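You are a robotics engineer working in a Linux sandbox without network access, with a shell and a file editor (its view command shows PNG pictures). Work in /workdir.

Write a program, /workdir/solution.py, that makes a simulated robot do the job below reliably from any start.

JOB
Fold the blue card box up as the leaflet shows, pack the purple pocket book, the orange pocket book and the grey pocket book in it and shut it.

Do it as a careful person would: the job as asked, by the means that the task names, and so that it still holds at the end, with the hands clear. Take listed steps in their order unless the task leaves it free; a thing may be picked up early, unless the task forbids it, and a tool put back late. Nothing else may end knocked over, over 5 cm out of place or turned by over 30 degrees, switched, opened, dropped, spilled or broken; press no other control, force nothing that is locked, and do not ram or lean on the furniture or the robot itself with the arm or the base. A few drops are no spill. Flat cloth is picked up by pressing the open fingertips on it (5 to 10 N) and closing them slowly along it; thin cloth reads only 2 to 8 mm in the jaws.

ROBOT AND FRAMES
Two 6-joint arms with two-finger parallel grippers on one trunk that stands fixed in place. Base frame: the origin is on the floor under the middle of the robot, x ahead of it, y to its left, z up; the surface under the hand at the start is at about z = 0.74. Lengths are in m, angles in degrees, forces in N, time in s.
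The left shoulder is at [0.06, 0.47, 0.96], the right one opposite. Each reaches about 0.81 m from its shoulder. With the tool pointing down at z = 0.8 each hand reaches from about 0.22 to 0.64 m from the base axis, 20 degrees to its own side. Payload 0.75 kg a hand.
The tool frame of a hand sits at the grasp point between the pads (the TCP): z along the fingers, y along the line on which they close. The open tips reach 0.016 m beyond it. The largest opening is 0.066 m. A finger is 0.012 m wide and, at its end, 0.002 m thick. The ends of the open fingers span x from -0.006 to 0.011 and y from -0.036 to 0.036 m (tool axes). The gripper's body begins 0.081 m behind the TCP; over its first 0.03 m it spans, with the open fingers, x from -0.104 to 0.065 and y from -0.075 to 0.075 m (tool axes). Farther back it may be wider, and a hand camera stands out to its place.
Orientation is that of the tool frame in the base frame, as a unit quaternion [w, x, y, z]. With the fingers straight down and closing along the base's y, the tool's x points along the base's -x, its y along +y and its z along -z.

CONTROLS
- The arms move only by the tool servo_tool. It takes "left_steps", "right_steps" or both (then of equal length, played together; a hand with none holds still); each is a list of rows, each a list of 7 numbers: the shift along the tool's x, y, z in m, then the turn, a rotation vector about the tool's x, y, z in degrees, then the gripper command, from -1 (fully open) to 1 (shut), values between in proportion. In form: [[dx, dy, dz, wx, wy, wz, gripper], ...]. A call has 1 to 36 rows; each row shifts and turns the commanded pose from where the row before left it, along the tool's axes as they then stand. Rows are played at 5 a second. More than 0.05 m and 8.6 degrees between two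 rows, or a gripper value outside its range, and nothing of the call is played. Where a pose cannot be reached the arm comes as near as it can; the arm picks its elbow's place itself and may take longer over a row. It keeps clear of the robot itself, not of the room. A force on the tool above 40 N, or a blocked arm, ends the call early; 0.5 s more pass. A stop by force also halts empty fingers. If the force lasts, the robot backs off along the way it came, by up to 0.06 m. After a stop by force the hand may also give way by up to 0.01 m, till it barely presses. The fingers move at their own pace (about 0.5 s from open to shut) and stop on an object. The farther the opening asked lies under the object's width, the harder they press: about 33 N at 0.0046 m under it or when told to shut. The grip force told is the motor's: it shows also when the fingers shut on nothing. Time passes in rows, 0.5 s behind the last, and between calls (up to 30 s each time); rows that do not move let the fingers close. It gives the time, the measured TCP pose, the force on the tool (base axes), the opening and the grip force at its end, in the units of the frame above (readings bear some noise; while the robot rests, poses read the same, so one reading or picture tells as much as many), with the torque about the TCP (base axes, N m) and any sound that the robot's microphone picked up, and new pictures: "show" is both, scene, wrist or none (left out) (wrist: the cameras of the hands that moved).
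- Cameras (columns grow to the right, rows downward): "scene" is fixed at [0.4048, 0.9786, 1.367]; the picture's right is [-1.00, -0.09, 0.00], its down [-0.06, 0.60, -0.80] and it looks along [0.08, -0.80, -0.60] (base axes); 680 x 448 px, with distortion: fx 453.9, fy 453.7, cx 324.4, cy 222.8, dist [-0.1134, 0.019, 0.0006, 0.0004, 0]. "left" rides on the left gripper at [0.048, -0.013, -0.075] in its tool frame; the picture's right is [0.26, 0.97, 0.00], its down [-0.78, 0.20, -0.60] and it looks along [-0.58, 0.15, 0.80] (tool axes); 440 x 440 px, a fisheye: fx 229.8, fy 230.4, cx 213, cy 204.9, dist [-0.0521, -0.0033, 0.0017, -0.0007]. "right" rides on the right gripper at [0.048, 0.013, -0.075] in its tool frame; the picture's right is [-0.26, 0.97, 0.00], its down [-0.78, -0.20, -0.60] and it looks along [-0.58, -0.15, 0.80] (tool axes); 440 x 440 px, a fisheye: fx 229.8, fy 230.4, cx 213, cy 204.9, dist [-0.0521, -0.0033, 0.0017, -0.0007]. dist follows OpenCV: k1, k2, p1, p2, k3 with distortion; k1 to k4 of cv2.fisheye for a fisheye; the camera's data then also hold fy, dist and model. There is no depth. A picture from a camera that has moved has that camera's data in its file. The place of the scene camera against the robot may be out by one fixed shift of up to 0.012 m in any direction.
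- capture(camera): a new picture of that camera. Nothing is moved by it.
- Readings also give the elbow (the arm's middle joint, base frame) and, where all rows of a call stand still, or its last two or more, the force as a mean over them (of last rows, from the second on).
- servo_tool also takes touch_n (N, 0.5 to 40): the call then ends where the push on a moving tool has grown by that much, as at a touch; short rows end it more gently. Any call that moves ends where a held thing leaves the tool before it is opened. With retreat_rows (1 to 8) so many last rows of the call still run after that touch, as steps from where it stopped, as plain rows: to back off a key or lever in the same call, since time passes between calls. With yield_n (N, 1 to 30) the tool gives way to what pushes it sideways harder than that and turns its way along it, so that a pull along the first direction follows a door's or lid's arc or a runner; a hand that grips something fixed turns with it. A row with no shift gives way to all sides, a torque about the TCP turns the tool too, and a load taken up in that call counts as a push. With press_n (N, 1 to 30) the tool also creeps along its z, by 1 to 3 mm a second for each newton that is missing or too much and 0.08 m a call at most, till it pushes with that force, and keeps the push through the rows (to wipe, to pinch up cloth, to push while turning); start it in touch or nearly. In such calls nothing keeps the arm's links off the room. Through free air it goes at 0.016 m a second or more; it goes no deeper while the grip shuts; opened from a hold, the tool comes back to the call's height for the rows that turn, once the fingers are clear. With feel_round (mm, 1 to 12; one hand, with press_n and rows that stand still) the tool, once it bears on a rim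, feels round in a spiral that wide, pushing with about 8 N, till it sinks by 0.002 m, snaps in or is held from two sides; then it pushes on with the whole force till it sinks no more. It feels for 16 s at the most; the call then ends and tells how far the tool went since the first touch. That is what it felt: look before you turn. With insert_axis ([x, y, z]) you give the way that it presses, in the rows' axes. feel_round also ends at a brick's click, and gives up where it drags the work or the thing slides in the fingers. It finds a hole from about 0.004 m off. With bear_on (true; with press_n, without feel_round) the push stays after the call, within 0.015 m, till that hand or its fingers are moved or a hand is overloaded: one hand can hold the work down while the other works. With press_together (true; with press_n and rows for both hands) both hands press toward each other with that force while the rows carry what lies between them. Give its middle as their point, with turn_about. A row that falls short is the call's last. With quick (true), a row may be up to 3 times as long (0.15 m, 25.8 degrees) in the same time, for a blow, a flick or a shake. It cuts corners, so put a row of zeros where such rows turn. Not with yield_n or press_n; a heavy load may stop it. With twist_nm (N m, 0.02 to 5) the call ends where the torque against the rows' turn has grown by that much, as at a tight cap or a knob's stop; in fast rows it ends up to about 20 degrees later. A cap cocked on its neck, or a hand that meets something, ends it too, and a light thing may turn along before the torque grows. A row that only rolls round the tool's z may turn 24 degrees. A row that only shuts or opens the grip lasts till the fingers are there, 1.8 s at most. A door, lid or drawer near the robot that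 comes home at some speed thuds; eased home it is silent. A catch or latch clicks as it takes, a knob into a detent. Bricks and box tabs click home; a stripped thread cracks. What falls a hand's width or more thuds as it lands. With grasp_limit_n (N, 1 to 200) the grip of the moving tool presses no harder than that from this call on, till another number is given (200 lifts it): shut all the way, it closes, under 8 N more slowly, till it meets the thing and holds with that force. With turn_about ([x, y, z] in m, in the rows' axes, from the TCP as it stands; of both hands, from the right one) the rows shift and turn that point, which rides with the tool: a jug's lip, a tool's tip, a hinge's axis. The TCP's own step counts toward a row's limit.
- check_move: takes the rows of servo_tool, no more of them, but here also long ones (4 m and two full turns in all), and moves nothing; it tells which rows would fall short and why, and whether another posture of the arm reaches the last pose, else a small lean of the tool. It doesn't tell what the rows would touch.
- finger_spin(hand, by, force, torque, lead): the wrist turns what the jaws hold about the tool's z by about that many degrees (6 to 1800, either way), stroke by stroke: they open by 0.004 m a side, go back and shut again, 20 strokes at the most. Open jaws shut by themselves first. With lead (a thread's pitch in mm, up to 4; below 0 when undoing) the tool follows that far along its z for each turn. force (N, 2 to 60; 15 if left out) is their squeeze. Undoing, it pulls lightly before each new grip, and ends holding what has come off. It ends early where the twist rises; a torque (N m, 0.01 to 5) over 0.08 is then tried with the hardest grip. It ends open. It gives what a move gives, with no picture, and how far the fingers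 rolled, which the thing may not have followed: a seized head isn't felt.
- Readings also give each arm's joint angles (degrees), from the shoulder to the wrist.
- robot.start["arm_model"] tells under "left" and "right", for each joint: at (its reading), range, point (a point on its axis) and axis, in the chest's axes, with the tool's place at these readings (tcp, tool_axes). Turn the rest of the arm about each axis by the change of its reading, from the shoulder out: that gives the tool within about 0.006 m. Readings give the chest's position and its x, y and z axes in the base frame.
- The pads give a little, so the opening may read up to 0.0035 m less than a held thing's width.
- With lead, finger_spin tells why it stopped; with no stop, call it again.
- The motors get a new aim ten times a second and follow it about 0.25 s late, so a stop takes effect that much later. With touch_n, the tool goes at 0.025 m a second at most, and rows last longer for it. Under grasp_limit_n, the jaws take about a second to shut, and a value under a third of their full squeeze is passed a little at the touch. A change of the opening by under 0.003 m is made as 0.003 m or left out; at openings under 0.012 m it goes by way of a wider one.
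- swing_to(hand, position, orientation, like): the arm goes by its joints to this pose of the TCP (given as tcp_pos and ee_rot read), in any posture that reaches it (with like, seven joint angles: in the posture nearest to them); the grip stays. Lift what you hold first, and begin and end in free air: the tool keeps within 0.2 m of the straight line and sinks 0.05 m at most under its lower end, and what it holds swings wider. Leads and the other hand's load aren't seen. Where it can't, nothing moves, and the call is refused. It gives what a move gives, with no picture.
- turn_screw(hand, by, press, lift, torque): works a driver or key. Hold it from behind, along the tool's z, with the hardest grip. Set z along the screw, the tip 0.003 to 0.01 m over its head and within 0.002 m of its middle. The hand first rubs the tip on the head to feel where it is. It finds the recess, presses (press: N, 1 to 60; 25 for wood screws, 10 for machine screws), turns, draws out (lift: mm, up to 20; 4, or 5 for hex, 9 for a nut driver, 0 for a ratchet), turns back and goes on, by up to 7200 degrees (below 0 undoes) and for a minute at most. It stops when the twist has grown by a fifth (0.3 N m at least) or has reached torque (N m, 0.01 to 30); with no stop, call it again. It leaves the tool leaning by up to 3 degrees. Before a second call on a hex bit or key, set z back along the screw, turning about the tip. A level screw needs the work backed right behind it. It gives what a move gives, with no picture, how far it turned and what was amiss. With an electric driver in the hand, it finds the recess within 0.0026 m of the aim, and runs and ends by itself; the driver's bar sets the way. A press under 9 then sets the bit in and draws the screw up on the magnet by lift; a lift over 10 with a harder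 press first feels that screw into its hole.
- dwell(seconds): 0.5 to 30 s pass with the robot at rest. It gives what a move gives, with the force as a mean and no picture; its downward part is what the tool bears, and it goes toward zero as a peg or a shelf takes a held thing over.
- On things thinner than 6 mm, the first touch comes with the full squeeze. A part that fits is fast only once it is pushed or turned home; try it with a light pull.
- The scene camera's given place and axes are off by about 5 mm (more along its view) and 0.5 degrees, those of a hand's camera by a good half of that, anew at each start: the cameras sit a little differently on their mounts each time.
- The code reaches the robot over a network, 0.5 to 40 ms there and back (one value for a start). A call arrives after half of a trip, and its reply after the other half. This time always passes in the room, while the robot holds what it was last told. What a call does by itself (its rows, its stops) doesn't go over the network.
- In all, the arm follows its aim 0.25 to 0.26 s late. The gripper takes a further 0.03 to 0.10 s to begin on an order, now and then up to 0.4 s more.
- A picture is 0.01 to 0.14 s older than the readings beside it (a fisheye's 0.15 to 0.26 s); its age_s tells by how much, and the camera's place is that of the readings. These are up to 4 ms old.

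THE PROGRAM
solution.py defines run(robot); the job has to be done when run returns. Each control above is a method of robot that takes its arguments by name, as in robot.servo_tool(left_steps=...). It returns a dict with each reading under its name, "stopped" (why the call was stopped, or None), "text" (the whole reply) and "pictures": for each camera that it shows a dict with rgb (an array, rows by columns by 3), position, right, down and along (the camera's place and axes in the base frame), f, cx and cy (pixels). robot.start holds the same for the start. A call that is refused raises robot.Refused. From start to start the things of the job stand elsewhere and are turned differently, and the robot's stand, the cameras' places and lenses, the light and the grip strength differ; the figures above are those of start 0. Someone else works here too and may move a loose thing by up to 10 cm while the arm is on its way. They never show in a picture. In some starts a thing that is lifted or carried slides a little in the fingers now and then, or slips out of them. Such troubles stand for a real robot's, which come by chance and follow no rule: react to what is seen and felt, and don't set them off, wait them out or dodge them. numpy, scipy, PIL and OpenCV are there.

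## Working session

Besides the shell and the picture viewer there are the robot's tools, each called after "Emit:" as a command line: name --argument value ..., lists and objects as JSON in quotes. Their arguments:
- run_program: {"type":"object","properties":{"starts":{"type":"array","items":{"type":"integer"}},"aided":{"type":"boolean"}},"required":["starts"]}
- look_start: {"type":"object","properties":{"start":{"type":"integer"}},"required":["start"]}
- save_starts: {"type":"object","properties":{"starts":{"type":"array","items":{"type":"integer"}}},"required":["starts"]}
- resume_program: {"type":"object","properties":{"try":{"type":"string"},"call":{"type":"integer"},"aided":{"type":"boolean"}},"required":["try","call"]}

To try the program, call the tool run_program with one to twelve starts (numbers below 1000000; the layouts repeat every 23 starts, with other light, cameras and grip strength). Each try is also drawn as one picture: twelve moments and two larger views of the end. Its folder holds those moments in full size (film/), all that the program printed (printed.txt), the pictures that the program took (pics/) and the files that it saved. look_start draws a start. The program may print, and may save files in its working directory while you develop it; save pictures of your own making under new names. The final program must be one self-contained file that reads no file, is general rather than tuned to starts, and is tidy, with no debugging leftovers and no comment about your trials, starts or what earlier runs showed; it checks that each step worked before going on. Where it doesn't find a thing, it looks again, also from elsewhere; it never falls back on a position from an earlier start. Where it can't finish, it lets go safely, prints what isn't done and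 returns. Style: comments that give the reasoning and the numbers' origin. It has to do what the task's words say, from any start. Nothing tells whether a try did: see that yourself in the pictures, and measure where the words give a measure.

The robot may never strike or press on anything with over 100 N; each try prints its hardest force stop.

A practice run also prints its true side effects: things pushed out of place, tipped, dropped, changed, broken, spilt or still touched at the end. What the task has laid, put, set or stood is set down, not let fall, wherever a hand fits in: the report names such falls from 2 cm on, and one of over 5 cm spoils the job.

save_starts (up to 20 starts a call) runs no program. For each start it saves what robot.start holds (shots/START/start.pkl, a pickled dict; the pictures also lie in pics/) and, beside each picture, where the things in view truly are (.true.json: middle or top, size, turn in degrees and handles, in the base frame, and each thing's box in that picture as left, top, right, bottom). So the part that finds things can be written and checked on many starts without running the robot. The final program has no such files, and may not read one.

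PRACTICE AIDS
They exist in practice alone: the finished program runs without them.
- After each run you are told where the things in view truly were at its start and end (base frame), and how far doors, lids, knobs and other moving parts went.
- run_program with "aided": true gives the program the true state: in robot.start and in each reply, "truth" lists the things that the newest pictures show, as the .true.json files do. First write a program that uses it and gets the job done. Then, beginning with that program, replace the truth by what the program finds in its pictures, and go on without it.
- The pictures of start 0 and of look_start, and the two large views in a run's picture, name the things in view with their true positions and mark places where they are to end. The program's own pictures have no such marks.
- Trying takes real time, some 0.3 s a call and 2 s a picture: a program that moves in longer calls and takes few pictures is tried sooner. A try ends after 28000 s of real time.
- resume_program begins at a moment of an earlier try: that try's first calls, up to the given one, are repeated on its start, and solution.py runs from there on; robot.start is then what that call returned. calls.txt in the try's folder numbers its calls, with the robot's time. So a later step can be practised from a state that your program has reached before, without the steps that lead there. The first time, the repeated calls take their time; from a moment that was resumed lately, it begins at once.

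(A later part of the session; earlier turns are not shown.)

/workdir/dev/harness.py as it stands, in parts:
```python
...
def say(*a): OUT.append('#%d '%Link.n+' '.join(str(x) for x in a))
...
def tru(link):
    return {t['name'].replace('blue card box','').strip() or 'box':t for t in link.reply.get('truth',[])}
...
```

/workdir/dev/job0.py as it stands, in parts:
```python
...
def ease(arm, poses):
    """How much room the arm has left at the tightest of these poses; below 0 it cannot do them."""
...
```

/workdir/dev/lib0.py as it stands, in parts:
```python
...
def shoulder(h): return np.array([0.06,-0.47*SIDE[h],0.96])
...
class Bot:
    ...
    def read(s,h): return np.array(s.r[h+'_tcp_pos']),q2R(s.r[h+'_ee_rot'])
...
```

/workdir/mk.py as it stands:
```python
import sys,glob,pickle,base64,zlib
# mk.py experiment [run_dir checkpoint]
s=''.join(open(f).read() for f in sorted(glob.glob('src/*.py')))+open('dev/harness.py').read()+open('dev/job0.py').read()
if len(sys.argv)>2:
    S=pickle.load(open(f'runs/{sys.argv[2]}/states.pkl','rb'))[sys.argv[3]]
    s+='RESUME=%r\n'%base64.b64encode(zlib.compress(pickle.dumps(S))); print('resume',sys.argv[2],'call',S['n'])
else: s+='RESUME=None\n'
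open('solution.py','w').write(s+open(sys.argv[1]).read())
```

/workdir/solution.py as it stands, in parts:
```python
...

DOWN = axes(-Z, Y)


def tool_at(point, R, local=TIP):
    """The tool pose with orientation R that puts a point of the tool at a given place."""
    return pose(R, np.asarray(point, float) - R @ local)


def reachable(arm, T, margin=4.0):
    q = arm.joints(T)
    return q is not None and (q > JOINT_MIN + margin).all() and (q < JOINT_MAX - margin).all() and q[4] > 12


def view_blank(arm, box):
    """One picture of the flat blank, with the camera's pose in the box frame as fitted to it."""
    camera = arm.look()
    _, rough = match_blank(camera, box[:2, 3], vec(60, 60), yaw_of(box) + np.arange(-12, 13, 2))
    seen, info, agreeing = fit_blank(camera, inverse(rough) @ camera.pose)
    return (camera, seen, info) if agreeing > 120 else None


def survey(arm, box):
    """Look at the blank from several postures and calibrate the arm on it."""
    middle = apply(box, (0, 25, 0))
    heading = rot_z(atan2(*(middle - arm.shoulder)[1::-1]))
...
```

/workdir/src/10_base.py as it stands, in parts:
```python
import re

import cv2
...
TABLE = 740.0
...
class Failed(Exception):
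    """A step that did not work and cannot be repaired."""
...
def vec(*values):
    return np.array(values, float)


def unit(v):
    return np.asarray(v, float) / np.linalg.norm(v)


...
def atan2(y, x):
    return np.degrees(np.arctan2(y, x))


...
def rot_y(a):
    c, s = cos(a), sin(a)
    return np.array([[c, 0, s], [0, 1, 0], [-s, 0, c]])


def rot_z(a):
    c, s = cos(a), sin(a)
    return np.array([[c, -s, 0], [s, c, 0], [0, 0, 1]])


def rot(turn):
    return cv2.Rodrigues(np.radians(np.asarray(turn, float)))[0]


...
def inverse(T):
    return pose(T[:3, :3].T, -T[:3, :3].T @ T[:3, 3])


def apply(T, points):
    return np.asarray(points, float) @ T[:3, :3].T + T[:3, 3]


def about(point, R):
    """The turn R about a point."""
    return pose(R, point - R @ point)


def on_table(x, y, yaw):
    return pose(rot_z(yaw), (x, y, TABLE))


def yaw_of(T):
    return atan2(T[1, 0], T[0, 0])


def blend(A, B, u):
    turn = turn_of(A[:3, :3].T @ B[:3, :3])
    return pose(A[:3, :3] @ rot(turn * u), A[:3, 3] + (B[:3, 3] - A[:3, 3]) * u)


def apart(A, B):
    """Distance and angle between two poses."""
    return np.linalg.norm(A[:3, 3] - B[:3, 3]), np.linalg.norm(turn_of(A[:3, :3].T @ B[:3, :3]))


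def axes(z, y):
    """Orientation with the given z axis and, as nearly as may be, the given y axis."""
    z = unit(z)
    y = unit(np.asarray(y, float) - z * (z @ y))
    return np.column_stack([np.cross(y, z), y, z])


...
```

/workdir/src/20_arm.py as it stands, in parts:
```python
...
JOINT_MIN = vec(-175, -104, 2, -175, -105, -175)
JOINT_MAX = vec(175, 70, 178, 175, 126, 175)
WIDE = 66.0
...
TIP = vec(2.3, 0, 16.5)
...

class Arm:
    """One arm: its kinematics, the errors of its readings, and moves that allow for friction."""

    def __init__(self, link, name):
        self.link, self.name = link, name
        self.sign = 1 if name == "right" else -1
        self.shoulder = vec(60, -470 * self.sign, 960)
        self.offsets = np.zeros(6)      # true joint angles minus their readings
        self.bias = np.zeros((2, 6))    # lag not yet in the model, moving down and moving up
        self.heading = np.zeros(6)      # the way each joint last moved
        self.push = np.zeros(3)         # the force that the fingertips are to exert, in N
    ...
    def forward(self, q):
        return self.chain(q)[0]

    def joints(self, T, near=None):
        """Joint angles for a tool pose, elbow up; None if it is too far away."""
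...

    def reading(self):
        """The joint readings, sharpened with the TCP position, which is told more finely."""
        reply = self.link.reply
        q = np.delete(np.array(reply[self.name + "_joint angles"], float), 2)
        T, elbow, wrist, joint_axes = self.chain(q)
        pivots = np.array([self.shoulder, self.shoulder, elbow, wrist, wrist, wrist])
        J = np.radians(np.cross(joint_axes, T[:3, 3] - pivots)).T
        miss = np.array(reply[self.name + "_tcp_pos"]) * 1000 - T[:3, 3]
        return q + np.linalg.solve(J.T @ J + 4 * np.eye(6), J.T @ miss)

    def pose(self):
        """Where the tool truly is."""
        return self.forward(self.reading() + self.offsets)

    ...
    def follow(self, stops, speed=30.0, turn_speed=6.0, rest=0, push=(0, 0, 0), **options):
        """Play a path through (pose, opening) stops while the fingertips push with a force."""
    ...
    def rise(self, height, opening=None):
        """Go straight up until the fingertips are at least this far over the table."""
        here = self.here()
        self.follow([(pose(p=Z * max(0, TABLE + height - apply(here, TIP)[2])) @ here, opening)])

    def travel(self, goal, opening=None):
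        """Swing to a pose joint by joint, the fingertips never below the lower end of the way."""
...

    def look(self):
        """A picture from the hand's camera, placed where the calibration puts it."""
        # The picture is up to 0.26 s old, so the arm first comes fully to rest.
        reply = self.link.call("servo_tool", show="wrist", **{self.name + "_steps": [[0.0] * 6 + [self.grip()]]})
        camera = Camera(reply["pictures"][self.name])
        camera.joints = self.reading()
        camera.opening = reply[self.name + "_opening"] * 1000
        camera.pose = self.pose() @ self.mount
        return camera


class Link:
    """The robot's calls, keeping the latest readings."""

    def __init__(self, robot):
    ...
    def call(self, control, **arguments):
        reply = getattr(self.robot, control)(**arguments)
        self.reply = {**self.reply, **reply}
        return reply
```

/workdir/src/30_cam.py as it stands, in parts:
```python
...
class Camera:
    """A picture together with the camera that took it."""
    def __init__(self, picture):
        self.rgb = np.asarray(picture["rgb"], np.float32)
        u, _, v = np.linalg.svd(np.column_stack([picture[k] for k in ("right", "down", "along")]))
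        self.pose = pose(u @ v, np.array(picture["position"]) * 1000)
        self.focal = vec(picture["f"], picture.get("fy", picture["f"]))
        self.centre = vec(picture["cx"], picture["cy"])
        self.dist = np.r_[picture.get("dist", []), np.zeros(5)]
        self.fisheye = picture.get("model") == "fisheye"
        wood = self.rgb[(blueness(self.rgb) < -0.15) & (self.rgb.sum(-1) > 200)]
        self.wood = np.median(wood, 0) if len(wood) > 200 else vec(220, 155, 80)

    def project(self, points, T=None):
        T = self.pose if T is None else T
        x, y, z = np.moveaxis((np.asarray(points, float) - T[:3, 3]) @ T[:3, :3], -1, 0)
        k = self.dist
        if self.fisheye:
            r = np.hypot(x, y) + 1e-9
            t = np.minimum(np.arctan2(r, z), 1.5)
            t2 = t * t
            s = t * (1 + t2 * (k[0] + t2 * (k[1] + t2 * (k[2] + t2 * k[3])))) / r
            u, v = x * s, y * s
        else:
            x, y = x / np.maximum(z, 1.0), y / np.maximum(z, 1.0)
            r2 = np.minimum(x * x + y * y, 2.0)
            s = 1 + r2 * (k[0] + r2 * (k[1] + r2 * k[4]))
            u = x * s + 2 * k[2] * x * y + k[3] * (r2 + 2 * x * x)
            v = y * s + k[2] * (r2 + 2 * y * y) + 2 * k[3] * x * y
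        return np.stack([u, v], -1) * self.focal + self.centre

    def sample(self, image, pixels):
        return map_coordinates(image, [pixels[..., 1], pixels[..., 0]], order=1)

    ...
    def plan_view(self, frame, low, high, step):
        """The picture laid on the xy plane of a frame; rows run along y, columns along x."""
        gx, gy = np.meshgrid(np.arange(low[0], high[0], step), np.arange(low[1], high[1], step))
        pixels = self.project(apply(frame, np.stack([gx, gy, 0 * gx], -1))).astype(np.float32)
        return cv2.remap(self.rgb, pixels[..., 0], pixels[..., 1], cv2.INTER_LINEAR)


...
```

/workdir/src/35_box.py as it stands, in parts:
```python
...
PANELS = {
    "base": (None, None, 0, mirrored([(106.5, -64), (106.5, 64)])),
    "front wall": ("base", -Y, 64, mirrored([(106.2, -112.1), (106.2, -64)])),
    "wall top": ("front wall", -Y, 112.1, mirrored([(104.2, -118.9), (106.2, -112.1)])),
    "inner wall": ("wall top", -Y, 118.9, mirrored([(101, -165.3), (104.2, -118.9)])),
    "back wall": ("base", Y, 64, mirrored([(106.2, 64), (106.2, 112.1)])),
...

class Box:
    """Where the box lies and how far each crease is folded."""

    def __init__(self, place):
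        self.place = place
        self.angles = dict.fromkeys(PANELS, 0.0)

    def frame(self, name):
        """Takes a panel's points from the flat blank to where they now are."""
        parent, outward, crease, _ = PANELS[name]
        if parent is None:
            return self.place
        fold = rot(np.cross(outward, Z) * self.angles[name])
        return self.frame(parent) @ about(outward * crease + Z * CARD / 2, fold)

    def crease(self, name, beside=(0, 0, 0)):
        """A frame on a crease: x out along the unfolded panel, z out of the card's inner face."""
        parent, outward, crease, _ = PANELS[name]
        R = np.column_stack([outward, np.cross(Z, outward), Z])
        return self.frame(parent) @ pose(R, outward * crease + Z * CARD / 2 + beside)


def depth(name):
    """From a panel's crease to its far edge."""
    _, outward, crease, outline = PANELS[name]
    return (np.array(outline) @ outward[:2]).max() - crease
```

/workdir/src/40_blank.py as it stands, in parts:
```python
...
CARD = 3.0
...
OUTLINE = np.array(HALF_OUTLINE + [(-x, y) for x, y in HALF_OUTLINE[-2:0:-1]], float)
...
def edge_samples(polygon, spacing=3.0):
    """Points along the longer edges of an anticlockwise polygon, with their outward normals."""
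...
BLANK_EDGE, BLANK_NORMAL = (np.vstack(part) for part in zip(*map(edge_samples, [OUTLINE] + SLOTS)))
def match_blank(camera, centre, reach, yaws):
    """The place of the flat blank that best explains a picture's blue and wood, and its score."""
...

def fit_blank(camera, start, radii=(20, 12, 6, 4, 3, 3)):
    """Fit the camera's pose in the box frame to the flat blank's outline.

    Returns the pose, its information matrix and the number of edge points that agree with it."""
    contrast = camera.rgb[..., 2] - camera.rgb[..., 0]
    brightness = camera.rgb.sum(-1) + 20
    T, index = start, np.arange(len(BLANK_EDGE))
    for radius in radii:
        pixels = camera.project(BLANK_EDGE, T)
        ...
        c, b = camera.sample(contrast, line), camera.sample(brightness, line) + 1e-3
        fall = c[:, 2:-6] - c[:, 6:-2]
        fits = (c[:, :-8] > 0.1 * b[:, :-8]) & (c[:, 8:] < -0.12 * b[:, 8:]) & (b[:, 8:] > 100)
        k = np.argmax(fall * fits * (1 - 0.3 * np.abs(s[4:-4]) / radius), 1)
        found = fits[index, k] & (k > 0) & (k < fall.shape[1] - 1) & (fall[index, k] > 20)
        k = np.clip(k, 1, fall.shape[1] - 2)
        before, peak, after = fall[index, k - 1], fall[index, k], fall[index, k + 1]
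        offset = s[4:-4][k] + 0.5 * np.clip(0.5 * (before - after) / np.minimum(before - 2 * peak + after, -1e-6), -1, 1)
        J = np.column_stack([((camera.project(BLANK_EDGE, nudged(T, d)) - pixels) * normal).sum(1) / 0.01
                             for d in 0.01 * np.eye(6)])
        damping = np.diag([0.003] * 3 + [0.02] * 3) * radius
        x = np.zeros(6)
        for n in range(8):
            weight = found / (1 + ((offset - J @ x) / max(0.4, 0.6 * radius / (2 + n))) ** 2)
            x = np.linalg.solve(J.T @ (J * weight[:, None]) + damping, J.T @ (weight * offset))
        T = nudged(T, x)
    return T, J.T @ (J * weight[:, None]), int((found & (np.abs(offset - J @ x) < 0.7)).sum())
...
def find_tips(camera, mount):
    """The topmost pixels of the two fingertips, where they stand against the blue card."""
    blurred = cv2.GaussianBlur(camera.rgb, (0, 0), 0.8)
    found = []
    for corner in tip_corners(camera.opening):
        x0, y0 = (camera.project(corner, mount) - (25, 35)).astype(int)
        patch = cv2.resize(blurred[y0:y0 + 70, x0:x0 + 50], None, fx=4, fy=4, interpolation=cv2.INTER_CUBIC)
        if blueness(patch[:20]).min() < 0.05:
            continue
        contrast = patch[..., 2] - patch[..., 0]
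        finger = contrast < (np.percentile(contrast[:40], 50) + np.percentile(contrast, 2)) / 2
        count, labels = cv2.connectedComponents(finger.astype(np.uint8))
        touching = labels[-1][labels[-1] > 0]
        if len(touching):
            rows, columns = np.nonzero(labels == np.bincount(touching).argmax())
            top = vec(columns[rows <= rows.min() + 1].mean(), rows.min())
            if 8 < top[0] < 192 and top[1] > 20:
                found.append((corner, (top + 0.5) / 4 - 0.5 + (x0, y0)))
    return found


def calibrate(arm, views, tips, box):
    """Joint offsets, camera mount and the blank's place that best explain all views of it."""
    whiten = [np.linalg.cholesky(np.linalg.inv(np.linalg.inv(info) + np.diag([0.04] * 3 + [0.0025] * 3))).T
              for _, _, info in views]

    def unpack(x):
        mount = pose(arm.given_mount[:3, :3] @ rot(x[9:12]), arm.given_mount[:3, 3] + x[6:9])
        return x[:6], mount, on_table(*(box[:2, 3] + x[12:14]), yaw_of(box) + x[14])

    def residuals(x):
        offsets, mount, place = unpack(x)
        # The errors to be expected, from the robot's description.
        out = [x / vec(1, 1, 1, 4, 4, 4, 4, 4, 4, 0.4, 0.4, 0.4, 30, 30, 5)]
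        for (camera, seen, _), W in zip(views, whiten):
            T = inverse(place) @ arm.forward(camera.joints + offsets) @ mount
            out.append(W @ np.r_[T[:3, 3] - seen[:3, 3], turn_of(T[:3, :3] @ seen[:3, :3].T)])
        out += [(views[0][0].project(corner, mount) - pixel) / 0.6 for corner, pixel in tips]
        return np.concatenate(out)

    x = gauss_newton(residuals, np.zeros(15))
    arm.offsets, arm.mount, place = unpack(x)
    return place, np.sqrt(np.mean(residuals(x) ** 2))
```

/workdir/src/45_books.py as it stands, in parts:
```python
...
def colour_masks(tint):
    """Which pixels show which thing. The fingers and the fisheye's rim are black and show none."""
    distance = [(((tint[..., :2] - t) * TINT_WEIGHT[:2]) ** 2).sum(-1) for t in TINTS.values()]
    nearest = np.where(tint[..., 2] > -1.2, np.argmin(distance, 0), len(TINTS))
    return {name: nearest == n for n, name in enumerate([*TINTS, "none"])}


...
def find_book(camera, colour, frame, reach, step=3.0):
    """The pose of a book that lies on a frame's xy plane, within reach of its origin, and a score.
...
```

```bash
cd /workdir && python3 - <<'EOF'
s=open('src/35_box.py').read()
a=s.index("class Box:")
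s=s[:a]+'''def depth(name):
    """From a panel's crease to its far edge."""
    _, outward, crease, outline = PANELS[name]
    return (np.array(outline) @ outward[:2]).max() - crease


class Box:
    """Where the box lies and how far each crease is folded. All methods work in the box frame."""

    def __init__(self, place, angles=None):
        self.place = place
        self.angles = {**dict.fromkeys(PANELS, 0.0), **(angles or {})}

    def folded(self, angles):
        """A copy with some creases at other angles."""
        return Box(self.place, {**self.angles, **angles})

    def frame(self, name):
        """Takes a panel's points from the flat blank to where they now are."""
        parent, outward, crease, _ = PANELS[name]
        if parent is None:
            return np.eye(4)
        fold = rot(vec(outward[1], -outward[0], 0) * self.angles[name])
        return self.frame(parent) @ about(outward * crease + Z * CARD / 2, fold)

    def crease(self, name):
        """A frame on a crease: x out along the unfolded panel, z out of the card's inner face.

        On a wing it lies opposite the straight part of the wing's edge."""
        parent, outward, crease, _ = PANELS[name]
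        R = np.column_stack([outward, np.cross(Z, outward), Z])
        return self.frame(parent) @ pose(R, outward * crease + Z * CARD / 2 + Y * 186 * name.endswith("wing"))

    def edge(self, name):
        """A point on a panel's far edge."""
        _, outward, crease, _ = PANELS[name]
        return apply(self.frame(name), outward * (crease + depth(name)) + Z * CARD / 2)

    def corners(self):
        """For each panel, the corners of both its faces."""
        return [apply(self.frame(name), [(x, y, z) for z in (0, CARD) for x, y in panel[3]])
                for name, panel in PANELS.items()]


'''
open('src/35_box.py','w').write(s)

s=open('src/40_blank.py').read()
a=s.index("def fit_blank("); b=s.index("        J = np.column_stack([((camera.project(BLANK_EDGE")
s=s[:a]+'''def card_edge(camera, points, normals, radius):
    """Search the picture across some edge points for the steepest step from blue card to wood.

    Returns their pixels, their normals in the picture, the step's offset and whether one is there."""
    pixels = camera.project(points)
    tangent = camera.project(points + np.cross(Z, normals)) - pixels
    normal = tangent[:, ::-1] * [1, -1] / (np.linalg.norm(tangent, axis=1)[:, None] + 1e-9)
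    normal *= np.sign(((camera.project(points + normals) - pixels) * normal).sum(1))[:, None]
    s, index = np.arange(-radius - 2, radius + 2.01, 0.5), np.arange(len(points))
    line = pixels[:, None] + normal[:, None] * s[None, :, None]
    c = camera.sample(camera.rgb[..., 2] - camera.rgb[..., 0], line)
    b = camera.sample(camera.rgb.sum(-1) + 20, line) + 1e-3
    fall = c[:, 2:-6] - c[:, 6:-2]
    fits = (c[:, :-8] > 0.1 * b[:, :-8]) & (c[:, 8:] < -0.12 * b[:, 8:]) & (b[:, 8:] > 100)
    k = np.argmax(fall * fits * (1 - 0.3 * np.abs(s[4:-4]) / radius), 1)
    found = fits[index, k] & (k > 0) & (k < fall.shape[1] - 1) & (fall[index, k] > 20)
    k = np.clip(k, 1, fall.shape[1] - 2)
    before, peak, after = fall[index, k - 1], fall[index, k], fall[index, k + 1]
    between = np.clip(0.5 * (before - after) / np.minimum(before - 2 * peak + after, -1e-6), -1, 1)
    return pixels, normal, s[4:-4][k] + 0.5 * between, found


def fit_blank(camera, place):
    """Fit the camera's pose in the box frame to the flat blank's outline.

    Returns the pose, its information matrix and the number of edge points that agree with it."""
    T = inverse(place) @ camera.pose
    for radius in (20, 12, 6, 4, 3, 3):
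        pixels, normal, offset, found = card_edge(camera.placed(T), BLANK_EDGE, BLANK_NORMAL, radius)
'''+s[b:]
s=s.replace("def calibrate(arm, views, tips, box):","def calibrate(arm, views, tips, box, doubt):").replace("0.4, 0.4, 0.4, 30, 30, 5)]","0.4, 0.4, 0.4, doubt, doubt, doubt / 6)]")
s=s.replace("cv2.GaussianBlur(camera.rgb, (0, 0), 0.8)","cv2.GaussianBlur(camera.raw, (0, 0), 0.8)")
open('src/40_blank.py','w').write(s)

s=open('src/30_cam.py').read()
s=s.replace('self.rgb = np.asarray(picture["rgb"], np.float32)','self.rgb = self.raw = np.asarray(picture["rgb"], np.float32)')
s=s.replace('''    def project(''','''    def placed(self, T):
        other = copy.copy(self)
        other.pose = T
        return other

    def project(''')
open('src/30_cam.py','w').write(s)
s=open('src/10_base.py').read(); open('src/10_base.py','w').write(s.replace("import re\n","import copy\nimport re\n"))

s=open('src/20_arm.py').read()
s=s.replace('''        camera.pose = self.pose() @ self.mount
''','''        camera.pose = self.pose() @ self.mount
        # In strong light the fingers look brown, so they are blacked out.
        camera.rgb = camera.raw.copy()
        for side in (-1, 1):
            pixels = camera.project(finger(side, camera.opening, 3), self.mount)
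            cv2.fillConvexPoly(camera.rgb, cv2.convexHull(pixels.astype(np.int32)), (0, 0, 0))
''')
s=s.replace('''

class Arm:''','''
DOWN = axes(-Z, Y)


def tool_at(point, R, local=TIP):
    """The tool pose with orientation R that puts a point of the tool at a given place."""
    return pose(R, np.asarray(point, float) - R @ local)


def finger(side, opening, margin=0):
    """Points round a finger, in the tool frame. It grows wider and thicker towards the hand."""
    return np.array([(TIP[0] + x * (7 + 22 * u + margin), side * (opening / 2 + y), TIP[2] + margin - 97 * u)
                     for u in np.linspace(0, 1, 5) for x in (-1, 1) for y in (-margin, 3 + 39 * u + margin)])


# The open fingers, the camera and its counterpart, and the wrist.
HAND_POINTS = np.vstack([finger(-1, WIDE), finger(1, WIDE),
                         [(x, y, z) for x in (-104, 65) for y in (-30, 30) for z in (-70, -111)],
                         [(x, y, -230) for x in (-40, 40) for y in (-40, 40)]])
# The robot's own stand reaches this far forward and this high.
STAND_FRONT, STAND_TOP = 180.0, 845.0


class Arm:''',1)
s=s.replace('''    def reading(self):''','''    def ease(self, poses):
        """The room, in degrees or mm, that is left at the tightest pose of a path; below 0 it fails."""
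        room, q = np.inf, None
        for T in poses:
            q = self.joints(T, q)
            if q is None:
                return -100.0
            hand = apply(T, HAND_POINTS)
            stand = np.maximum(hand[:, 0] - STAND_FRONT, hand[:, 2] - STAND_TOP).min()
            # The elbow and the wrist also keep away from their stretched, singular postures.
            room = min(room, stand, *(q - JOINT_MIN), *(JOINT_MAX - q), q[2] - 20, q[4] - 12)
            if room < 0:
                break
        return room

    def reading(self):''')
s=s.replace('''    def look(self):''','''    def view_pose(self, target, distance, across):
        """The most upright pose that puts a point in the picture's clear part, beyond the fingers.

        The jaws lie along `across`; None if there is no such pose."""
        tangent = unit(np.cross(target - self.shoulder, Z))
        for lean in range(0, 51, 10):
            options = [tool_at(target, rot(tangent * lean) @ axes(-Z, way * np.asarray(across)), vec(20, 0, distance))
                       for way in (1, -1)]
            options = [T for T in options if self.ease([T]) > 5]
            if options:
                return min(options, key=lambda T: np.abs(self.joints(T) - self.aim).max())
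        return None

    def go(self, goal, height, opening=None):
        """Rise to a height over the table, unless the goal is near, and swing to above the goal."""
        here = self.here()
        if apart(here, goal)[1] > 12 or np.linalg.norm((apply(here, TIP) - apply(goal, TIP))[:2]) > 12:
            self.rise(height)
            self.travel(pose(p=Z * max(0, TABLE + height - apply(goal, TIP)[2])) @ goal, opening)

    def park(self):
        """High in front of its own shoulder the arm is out of the other's way."""
        self.go(tool_at((280, self.shoulder[1], TABLE + 280), DOWN), 200)

    def look(self):''')
open('src/20_arm.py','w').write(s)
EOF
cat > src/50_survey.py <<'EOF'
# ----------------------------------------------------------------------- the box as it is folded

# Points along the rims of both faces of each panel, and points 1 mm farther along the rim.
RIMS = {}
for panel_name, panel in PANELS.items():
    rim, rim_normal = edge_samples(np.array(panel[3]), 4.0)
    RIMS[panel_name] = np.array([np.vstack([p, p - Z * CARD]) for p in (rim, rim + np.cross(Z, rim_normal))])


def cast(points, eye):
    """Where points appear on the table's plane, z = 0, when seen from `eye`."""
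    return eye + (points - eye) * (eye[2] / np.maximum(eye[2] - points[..., 2:], 0.2 * eye[2]))


def silhouette(box, eye, low, size, step, move=np.eye(4)):
    """The box's outline on the table's plane as a mask."""
    mask = np.zeros((size, size), np.uint8)
    for corners in box.corners():
        cells = (cast(apply(move, corners), eye)[:, :2] - low) / step
        cv2.fillConvexPoly(mask, cv2.convexHull(np.round(cells * 16).astype(np.int32)), 1, shift=4)
    return mask


def match_box(camera, box, loose, reach, turn):
    """The place, and the angles of the `loose` creases, whose outline best covers the blue.

    Also returns the share of the blue that this explains."""
    step, half = 2.5, 340.0
    low, size, margin = vec(-half, 50 - half), int(2 * half / step), int(reach / step)

    def evidence(margin):
        view = camera.plan_view(box.place, low - margin * step, low + (size + margin - 0.5) * step, step)
        masks = colour_masks(camera.tint(view))
        return masks["card"].astype(np.float32) - masks["wood"], apply(inverse(box.place), camera.pose[:3, 3])

    for _ in range(2 if loose else 1):
        (blue, eye), best = evidence(margin), (-np.inf, None)
        for yaw in np.arange(-turn, turn + 1, 2):
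            turned = about(50 * Y, rot_z(yaw))
            mask = silhouette(box, eye, low, size, step, turned)
            score = cv2.matchTemplate(blue, mask.astype(np.float32), cv2.TM_CCORR)
            row, column = np.unravel_index(np.argmax(score), score.shape)
            if score[row, column] > best[0]:
                best = (score[row, column], pose(p=vec(column - margin, row - margin, 0) * step) @ turned)
        box = Box(box.place @ best[1], box.angles)
        (blue, eye), margin, turn = evidence(0), 6, 2
        for name, angles in loose.items():
            # Of angles that look alike, the one nearest to what is expected wins.
            box = max((box.folded({name: a}) for a in angles), key=lambda other: (
                (blue * silhouette(other, eye, low, size, step)).sum() - 0.5 * abs(other.angles[name] - box.angles[name])))
    mask = silhouette(box, eye, low, size, step)
    near = cv2.dilate(mask, np.ones((21, 21))) > 0
    wrong = ((blue < 0) & (mask > 0)).sum() + ((blue > 0) & near & (mask == 0)).sum()
    return box, 1 - (wrong + 50) / (((blue > 0) & near).sum() + 50)


def fit_box(camera, box, loose):
    """Refine the place and the folded creases on the box's outline against the table."""
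    names = [name for name in PANELS if box.angles[name] or name in loose]
    doubt = vec(5, 5, 2, *(8 if name in loose else 2 for name in names))
    camera = camera.placed(inverse(box.place) @ camera.pose)
    eye, low = camera.pose[:3, 3], vec(-400, -350)

    def model(x):
        return box.folded({name: box.angles[name] + a for name, a in zip(names, x[3:])}), pose(rot_z(x[2]), (*x[:2], 0))

    def rims(x):
        other, move = model(x)
        return cast(np.concatenate([apply(move @ other.frame(name), RIMS[name]) for name in PANELS], 1), eye)

    x = np.zeros(len(doubt))
    for radius in (7, 5, 3, 2.5):
        (other, move), (points, ahead) = model(x), rims(x)
        normals = np.cross(ahead - points, Z)
        normals /= np.linalg.norm(normals, axis=1)[:, None] + 1e-9
        mask = silhouette(other, eye, low, 1600, 0.5, move)
        out, back = (camera.sample(mask, ((points + d * normals)[:, :2] - low) / 0.5).astype(int) for d in (0.8, -0.8))
        outer = out != back
        pixels, normal, offset, found = card_edge(camera, points[outer], (normals * (back - out)[:, None])[outer], radius)
        J = np.column_stack([((camera.project(rims(x + d)[0][outer]) - pixels) * normal).sum(1) / 0.05
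                             for d in 0.05 * np.eye(len(x))])
        change = np.zeros(len(x))
        for n in range(8):
            # Neighbouring points err alike, so each counts as a measurement to no better than 1 px.
            weight = found / (1 + ((offset - J @ change) / max(0.6, radius / (1 + n))) ** 2)
            change = np.linalg.solve(J.T @ (J * weight[:, None]) + np.diag(doubt ** -2.0),
                                     J.T @ (weight * offset) - x / doubt ** 2)
        x += change
    other, move = model(x)
    return Box(box.place @ move, other.angles), int((found & (np.abs(offset - J @ change) < 1)).sum())


# ------------------------------------------------------------------------------------- the table

def hull(points):
    return cv2.convexHull(np.asarray(points, np.float32)[:, :2].copy())


def inside(polygon, points):
    """How far the outermost of some points lies inside a polygon."""
    return min(cv2.pointPolygonTest(polygon, (float(p[0]), float(p[1])), True) for p in points)


class Table:
    """A map of where the table is bare."""
    STEP, LOW, HIGH = 3.0, vec(100, -700), vec(900, 900)

    def __init__(self, cameras, blank, books):
        bare = seen = 0
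        cells = np.stack(np.meshgrid(*(np.arange(a, b, self.STEP) for a, b in zip(self.LOW, self.HIGH))), -1)
        for camera in cameras:
            tint = camera.tint(camera.plan_view(on_table(0, 0, 0), self.LOW, self.HIGH, self.STEP))
            masks, eye = colour_masks(tint), camera.pose[:3, 3]
            steep = np.linalg.norm(cells - eye[:2], axis=-1) < 1.3 * (eye[2] - TABLE)
            # Wooden things differ from the table only in being lighter or darker than it.
            shade = np.clip(tint[..., 2] * 80 + 128, 0, 255).astype(np.uint8)
            odd = ~masks["wood"] | (cv2.absdiff(shade, cv2.medianBlur(shade, 21)) > 16)
            # Seams and knots in the wood are too thin to fill much of a 15 mm square.
            odd = cv2.blur(odd.astype(np.float32), (5, 5)) > 0.35
            valid = steep & (cv2.dilate(masks["none"].astype(np.uint8), np.ones((5, 5))) == 0)
            bare, seen = bare + (valid & ~odd), seen + valid
        free = (bare > 0.5 * seen).astype(np.uint8)
        outline = apply(blank, np.c_[OUTLINE, np.zeros(len(OUTLINE))])
        for corners in [outline] + [apply(book, BOOK_CORNERS) for book in books]:
            self.paint(free, corners, 1, 21)
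        self.free = free
        # Only where the blank lay flat is the table sure to bear a press. The box may also hang over
        # the table's edges between there and the robot's left arm.
        self.firm = hull(outline)
        self.air = np.zeros_like(free)
        self.paint(self.air, np.vstack([outline + (x, y, 0) for x in (0, -300) for y in (0, 300)]), 1, 21)
        self.paint(self.air, cells[cv2.erode(free, np.ones((21, 21))) > 0], 0, 0)

    def paint(self, image, points, value, margin):
        polygon = ((hull(points) - self.LOW) / self.STEP).astype(np.int32)
        cv2.fillConvexPoly(image, polygon, value)
        cv2.polylines(image, [polygon], True, value, int(2 * margin / self.STEP) + 1)

    def room(self, things, overhang):
        """A function that tells how far the nearest of some points is from anything in the way."""
        free = self.free | self.air if overhang else self.free.copy()
        for corners in things:
            self.paint(free, corners, 0, 0)
        distance = cv2.distanceTransform(free, cv2.DIST_L2, 5) * self.STEP
        return lambda points: map_coordinates(distance, ((points[:, :2] - self.LOW) / self.STEP).T[::-1], order=0).min()


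EOF
cat > src/60_bench.py <<'EOF'
# ------------------------------------------------------------- looking, reaching, moving the box

def up(height):
    return pose(p=Z * height)


class Bench:
    """Both arms and all that is known of the scene."""

    def __init__(self, robot):
        self.link = Link(robot)
        self.left, self.right = Arm(self.link, "left"), Arm(self.link, "right")
        self.box = self.table = None
        self.books = {}       # books on the table, in the base frame
        self.aboard = {}      # books on the box, in the box frame
        self.locked = False   # whether the front wall's tabs are home

    def use(self, arm):
        """Clear the other arm out of this one's way."""
        (self.right if arm is self.left else self.left).park()
        return arm

    def survey(self, arm, place, doubt):
        """Look at the flat blank from several postures, and calibrate the arm on its known outline."""
        middle = apply(place, (0, 25, 0))
        heading = rot_z(atan2(*(middle - arm.shoulder)[1::-1]))
        views, tips = [], []
        # The tool's lean sideways and towards the shoulder, its spin and its distance.
        for side, lean, spin, distance in ((0, 0, 0, 200), (0, -30, 0, 190), (35, 0, -60, 160), (0, 15, -85, 130),
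                                           (-35, 0, 0, 160), (-20, -15, 85, 150), (0, 15, 60, 130), (0, 0, 0, 100)):
            # A blank that is out of reach is looked at from farther back and more aslant.
            for far in np.linspace(0, 1, 21):
                R = heading @ rot((side * (1 - 0.7 * far), lean - (55 + lean) * far, 0)) @ rot_z(spin) @ DOWN
                T = tool_at(middle, R, vec(-10 + 50 * far, 0, distance + 280 * far))
                if arm.ease([T]) > 4:
                    arm.travel(T, 50)
                    camera = arm.look()
                    _, rough = match_blank(camera, place[:2, 3], vec(110, 110), yaw_of(place) + np.arange(-12, 13, 2))
                    seen, information, agreeing = fit_blank(camera, rough)
                    if agreeing > 120:
                        views.append((camera, seen, information))
                        tips += find_tips(camera, arm.mount)
                    break
        if len(views) < 4:
            raise Failed("the %s hand's camera does not see the blank" % arm.name)
        place, misfit = calibrate(arm, views, tips, place, doubt)
        say(arm.name, len(views), len(tips), misfit, arm.offsets, arm.mount[:3, 3])
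        # Views that disagree mean that the blank was moved in between.
        if misfit > 4:
            raise Failed("the views of the blank do not agree")
        return place, [camera.placed(arm.forward(camera.joints + arm.offsets) @ arm.mount) for camera, _, _ in views]

    def find_things(self):
        """Find the blank, calibrate both arms, find the books and map the table."""
        self.right.park()
        scene = Camera(self.link.call("capture", camera="scene")["pictures"]["scene"])
        _, place = match_blank(scene, vec(430, 50), vec(250, 550), np.arange(0, 360, 4))
        place, cameras = self.survey(self.left, place, 30)
        self.survey(self.use(self.right), place, 0.3)
        self.box = Box(place)
        cameras += self.find_books(PACKING_ORDER)
        self.table = Table(cameras, place, self.books.values())

    def find_books(self, colours):
        """Look over the whole table in reach, then closely at the likeliest places of each book."""
        cameras, guesses = [], {colour: [] for colour in colours}
        for x, y in ((350, -130), (580, -130), (580, -380), (350, -380), (350, 120), (580, 120), (580, 370), (350, 370)):
            arm = self.use(self.right if y < 0 else self.left)
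            T = arm.view_pose(vec(x, y, TABLE), 300, Y)
            if T is not None:
                arm.go(T, 200, WIDE)
                cameras.append(arm.look())
                for colour in colours:
                    guesses[colour].append(find_book(cameras[-1], colour, on_table(x, y, 0), (170, 280)))
        for colour in colours:
            ranked = sorted(guesses[colour], key=lambda guess: -guess[1])
            say(colour, [(round(float(s), 2), *B[:2, 3].astype(int).tolist()) for B, s in ranked[:4]])
            for book, score in ranked[:4]:
                book = book if score > 0.78 else self.inspect(colour, book)
                if book is not None:
                    self.books[colour] = book
                    self.aboard.pop(colour, None)
                    break
            else:
                raise Failed("the %s book is nowhere to be seen" % colour)
        return cameras

    def inspect(self, colour, book):
        """Look down on a place with the nearer arm; the book's pose if it lies thereabouts."""
        arm = self.use(self.right if book[1, 3] < 0 else self.left)
        T = arm.view_pose(book[:3, 3], 230, Y)
        if T is None:
            return None
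        arm.go(T, 160, WIDE)
        book, score = find_book(arm.look(), colour, book, 130)
        return book if score > 0.65 else None

    def headroom(self):
        """A height over the table at which the fingertips clear the box."""
        return max(100, np.vstack(self.box.corners())[:, 2].max() + 30)

    def see(self, loose=None, focus=(0, 30, 0)):
        """Look at the box and update its place and angles. `loose` gives angles to try for creases."""
        arm, loose = self.left, loose or {}
        for attempt in range(3):
            across = arm.here()[:3, 1] if attempt == 0 else self.box.place[:3, 2 - attempt]
            T = arm.view_pose(apply(self.box.place, focus), self.headroom() + 110 + 40 * attempt, across)
            if T is None:
                continue
            arm.go(T, self.headroom(), WIDE)
            arm.follow([(T, WIDE)])
            camera = arm.look()
            # The wider search is for a box that was pushed aside.
            for reach, turn in ((30, 4), (130, 36)):
                box, agreement = match_box(camera, self.box, loose, reach, turn)
                if agreement > 0.85:
                    box, agreeing = fit_box(camera, box, loose)
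                    if agreeing > 50:
                        self.box = box
                        return
        raise Failed("the box does not look as it should")

    def reach(self, *needs, pressed=()):
        """Make sure that the arms can do some moves, if need be by sliding the box on the table.

        Each need is (arm, options, way), where way(option) lists tool poses in the box frame.
        `pressed` lists points that the table has to bear. Returns the best option of each need."""
        needs = [(arm, [(option, way(option)) for option in options]) for arm, options, way in needs]

        def feasible(place, room):
            return all(any(arm.ease(place @ T for T in way) > room for _, way in ways) for arm, ways in needs)

        def merit(arm, way):
            # Of the options that are easy enough, the one with the least swing of the joints wins.
            room = arm.ease(self.box.place @ T for T in way)
            return room if room < 8 else min(room, 25) + 10 - np.abs(arm.joints(self.box.place @ way[0]) - arm.aim).max() / 36

        for _ in range(4):
            if feasible(self.box.place, 1) and self.borne(self.box.place, pressed, 0):
                return [max(ways, key=lambda item: merit(arm, item[1]))[0] for arm, ways in needs]
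            places = list(self.places(pressed))
            goal = next((place for room in (10, 4) for place in places if feasible(place, room)), None)
            if goal is None:
                break
            self.slide(goal)
        raise Failed("the box cannot be brought within reach")

    def borne(self, place, pressed, margin):
        """Whether the table bears the box, its books and the points that are pressed."""
        middle = np.mean([(0, 30, 0)] + [book[:3, 3] for book in self.aboard.values()], 0)
        return (inside(self.table.firm, [apply(place, middle)]) > 45 + margin
                and all(inside(self.table.firm, [apply(place, p)]) > margin for p in pressed))

    def places(self, pressed):
        """The places to which the box can safely be slid, the nearest first."""
        start, corners = self.box.place, np.vstack(self.box.corners())
        rim = np.vstack([apply(self.box.frame(name), RIMS[name][0, ::5]) for name in PANELS] + [corners])
        room = self.table.room([apply(book, BOOK_CORNERS) for book in self.books.values()], overhang=True)
        least_room = min(12, room(apply(start, rim)))
        least_x = min(STAND_FRONT + 20, apply(start, corners)[:, 0].min())
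        shifts = np.arange(-195, 196, 15)
        places = [pose(p=(x, y, 0)) @ start @ about(50 * Y, rot_z(turn)) for x in shifts for y in shifts for turn in range(-40, 41, 10)]
        for place in sorted(places, key=lambda place: (apply(place - start, corners[::4]) ** 2).sum()):
            if (apply(place, corners)[:, 0].min() >= least_x and self.borne(place, pressed, 12)
                    and all(room(apply(T, rim)) >= max(least_room, 3) for T in (place, blend(start, place, 0.5)))):
                yield place

    def slide(self, goal):
        """Slide the box: by its front wall once that is locked, before that by pressing on its base."""
        arm, start = self.use(self.left), self.box.place
        say("slide", goal[:2, 3], round(yaw_of(goal)))
        if self.locked:
            holds = [tool_at((0, WALL_MIDDLE, 22), rot_y(tilt) @ axes(-Z, way * Y)) for tilt in (0, -25, 25) for way in (1, -1)]
        else:
            holds = [tool_at((0, y, CARD - 0.2), rot_z(spin) @ DOWN) for y in (25, 80) for spin in (0, 180)]
        holds = [T for T in holds if arm.ease([up(100) @ start @ T, start @ T, goal @ T, up(100) @ goal @ T]) > 0]
        if not holds:
            raise Failed("the box is out of reach")
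        hold = holds[0]
        if self.locked:
            self.approach(up(38) @ hold, 30)
            self.play([(hold, None)], speed=10)
            self.play([(hold, 0)], rest=2, grasp_limit_n=200)
            arm.follow([(goal @ hold, None)], speed=10, turn_speed=3)
            arm.follow([(goal @ hold, 30)], rest=1)
        else:
            self.approach(up(4) @ hold, WIDE)
            self.play([(hold, None)], speed=2)
            # The pads grip the card twice as well as the table does, which resists with about 4 N.
            drag = 4 * unit((goal @ hold - start @ hold)[:3, 3] + 1e-6)
            arm.follow([(start @ hold, None), (goal @ hold, None)], push=drag - 10 * Z, speed=8, turn_speed=3)
        arm.follow([(goal @ hold, None), (up(70) @ goal @ hold, None)])
        self.box.place = goal
        self.see()

    def approach(self, T, opening, arm=None):
        """Come down from above to a pose in the box frame."""
        arm, T = arm or self.left, self.box.place @ T
        arm.go(T, self.headroom(), opening)
        arm.move(T, opening, speed=20, within=1.0)

    def play(self, stops, push=(0, 0, 0), arm=None, **options):
        """Arm.follow for poses and a push in the box frame."""
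        place = self.box.place
        (arm or self.left).follow([(place @ T, opening) for T, opening in stops], push=place[:3, :3] @ push, **options)

    def wait(self, seconds):
        self.link.call("dwell", seconds=seconds)


EOF
cat >> dev/harness.py <<'EOF'
def true_book(link,c):
    t=tru(link).get(c+' pocket book'); return None if t is None else pose(rot_z(t['yaw']),np.array(t['centre'])*1000-Z*8)
EOF
sed -i "s/+open('dev\/job0.py').read()//" mk.py
cat > dev/f1.py <<'EOF'
def main(robot):
    J=Bench(robot); J.find_things()
    pickle.dump(dict(free=J.table.free,air=J.table.air,books=J.books,place=J.box.place),open('map.pkl','wb'))
    for c in PACKING_ORDER:
        B=J.inspect(c,J.books[c]); T=true_book(J.link,c)
        say(c,T[:2,3],'far',(J.books[c]-T)[:2,3],'near',None if B is None else ((B-T)[:2,3],round((yaw_of(B)-yaw_of(T)+90)%180-90)))
EOF
python3 mk.py dev/f1.py
```

```text
(no output)
```

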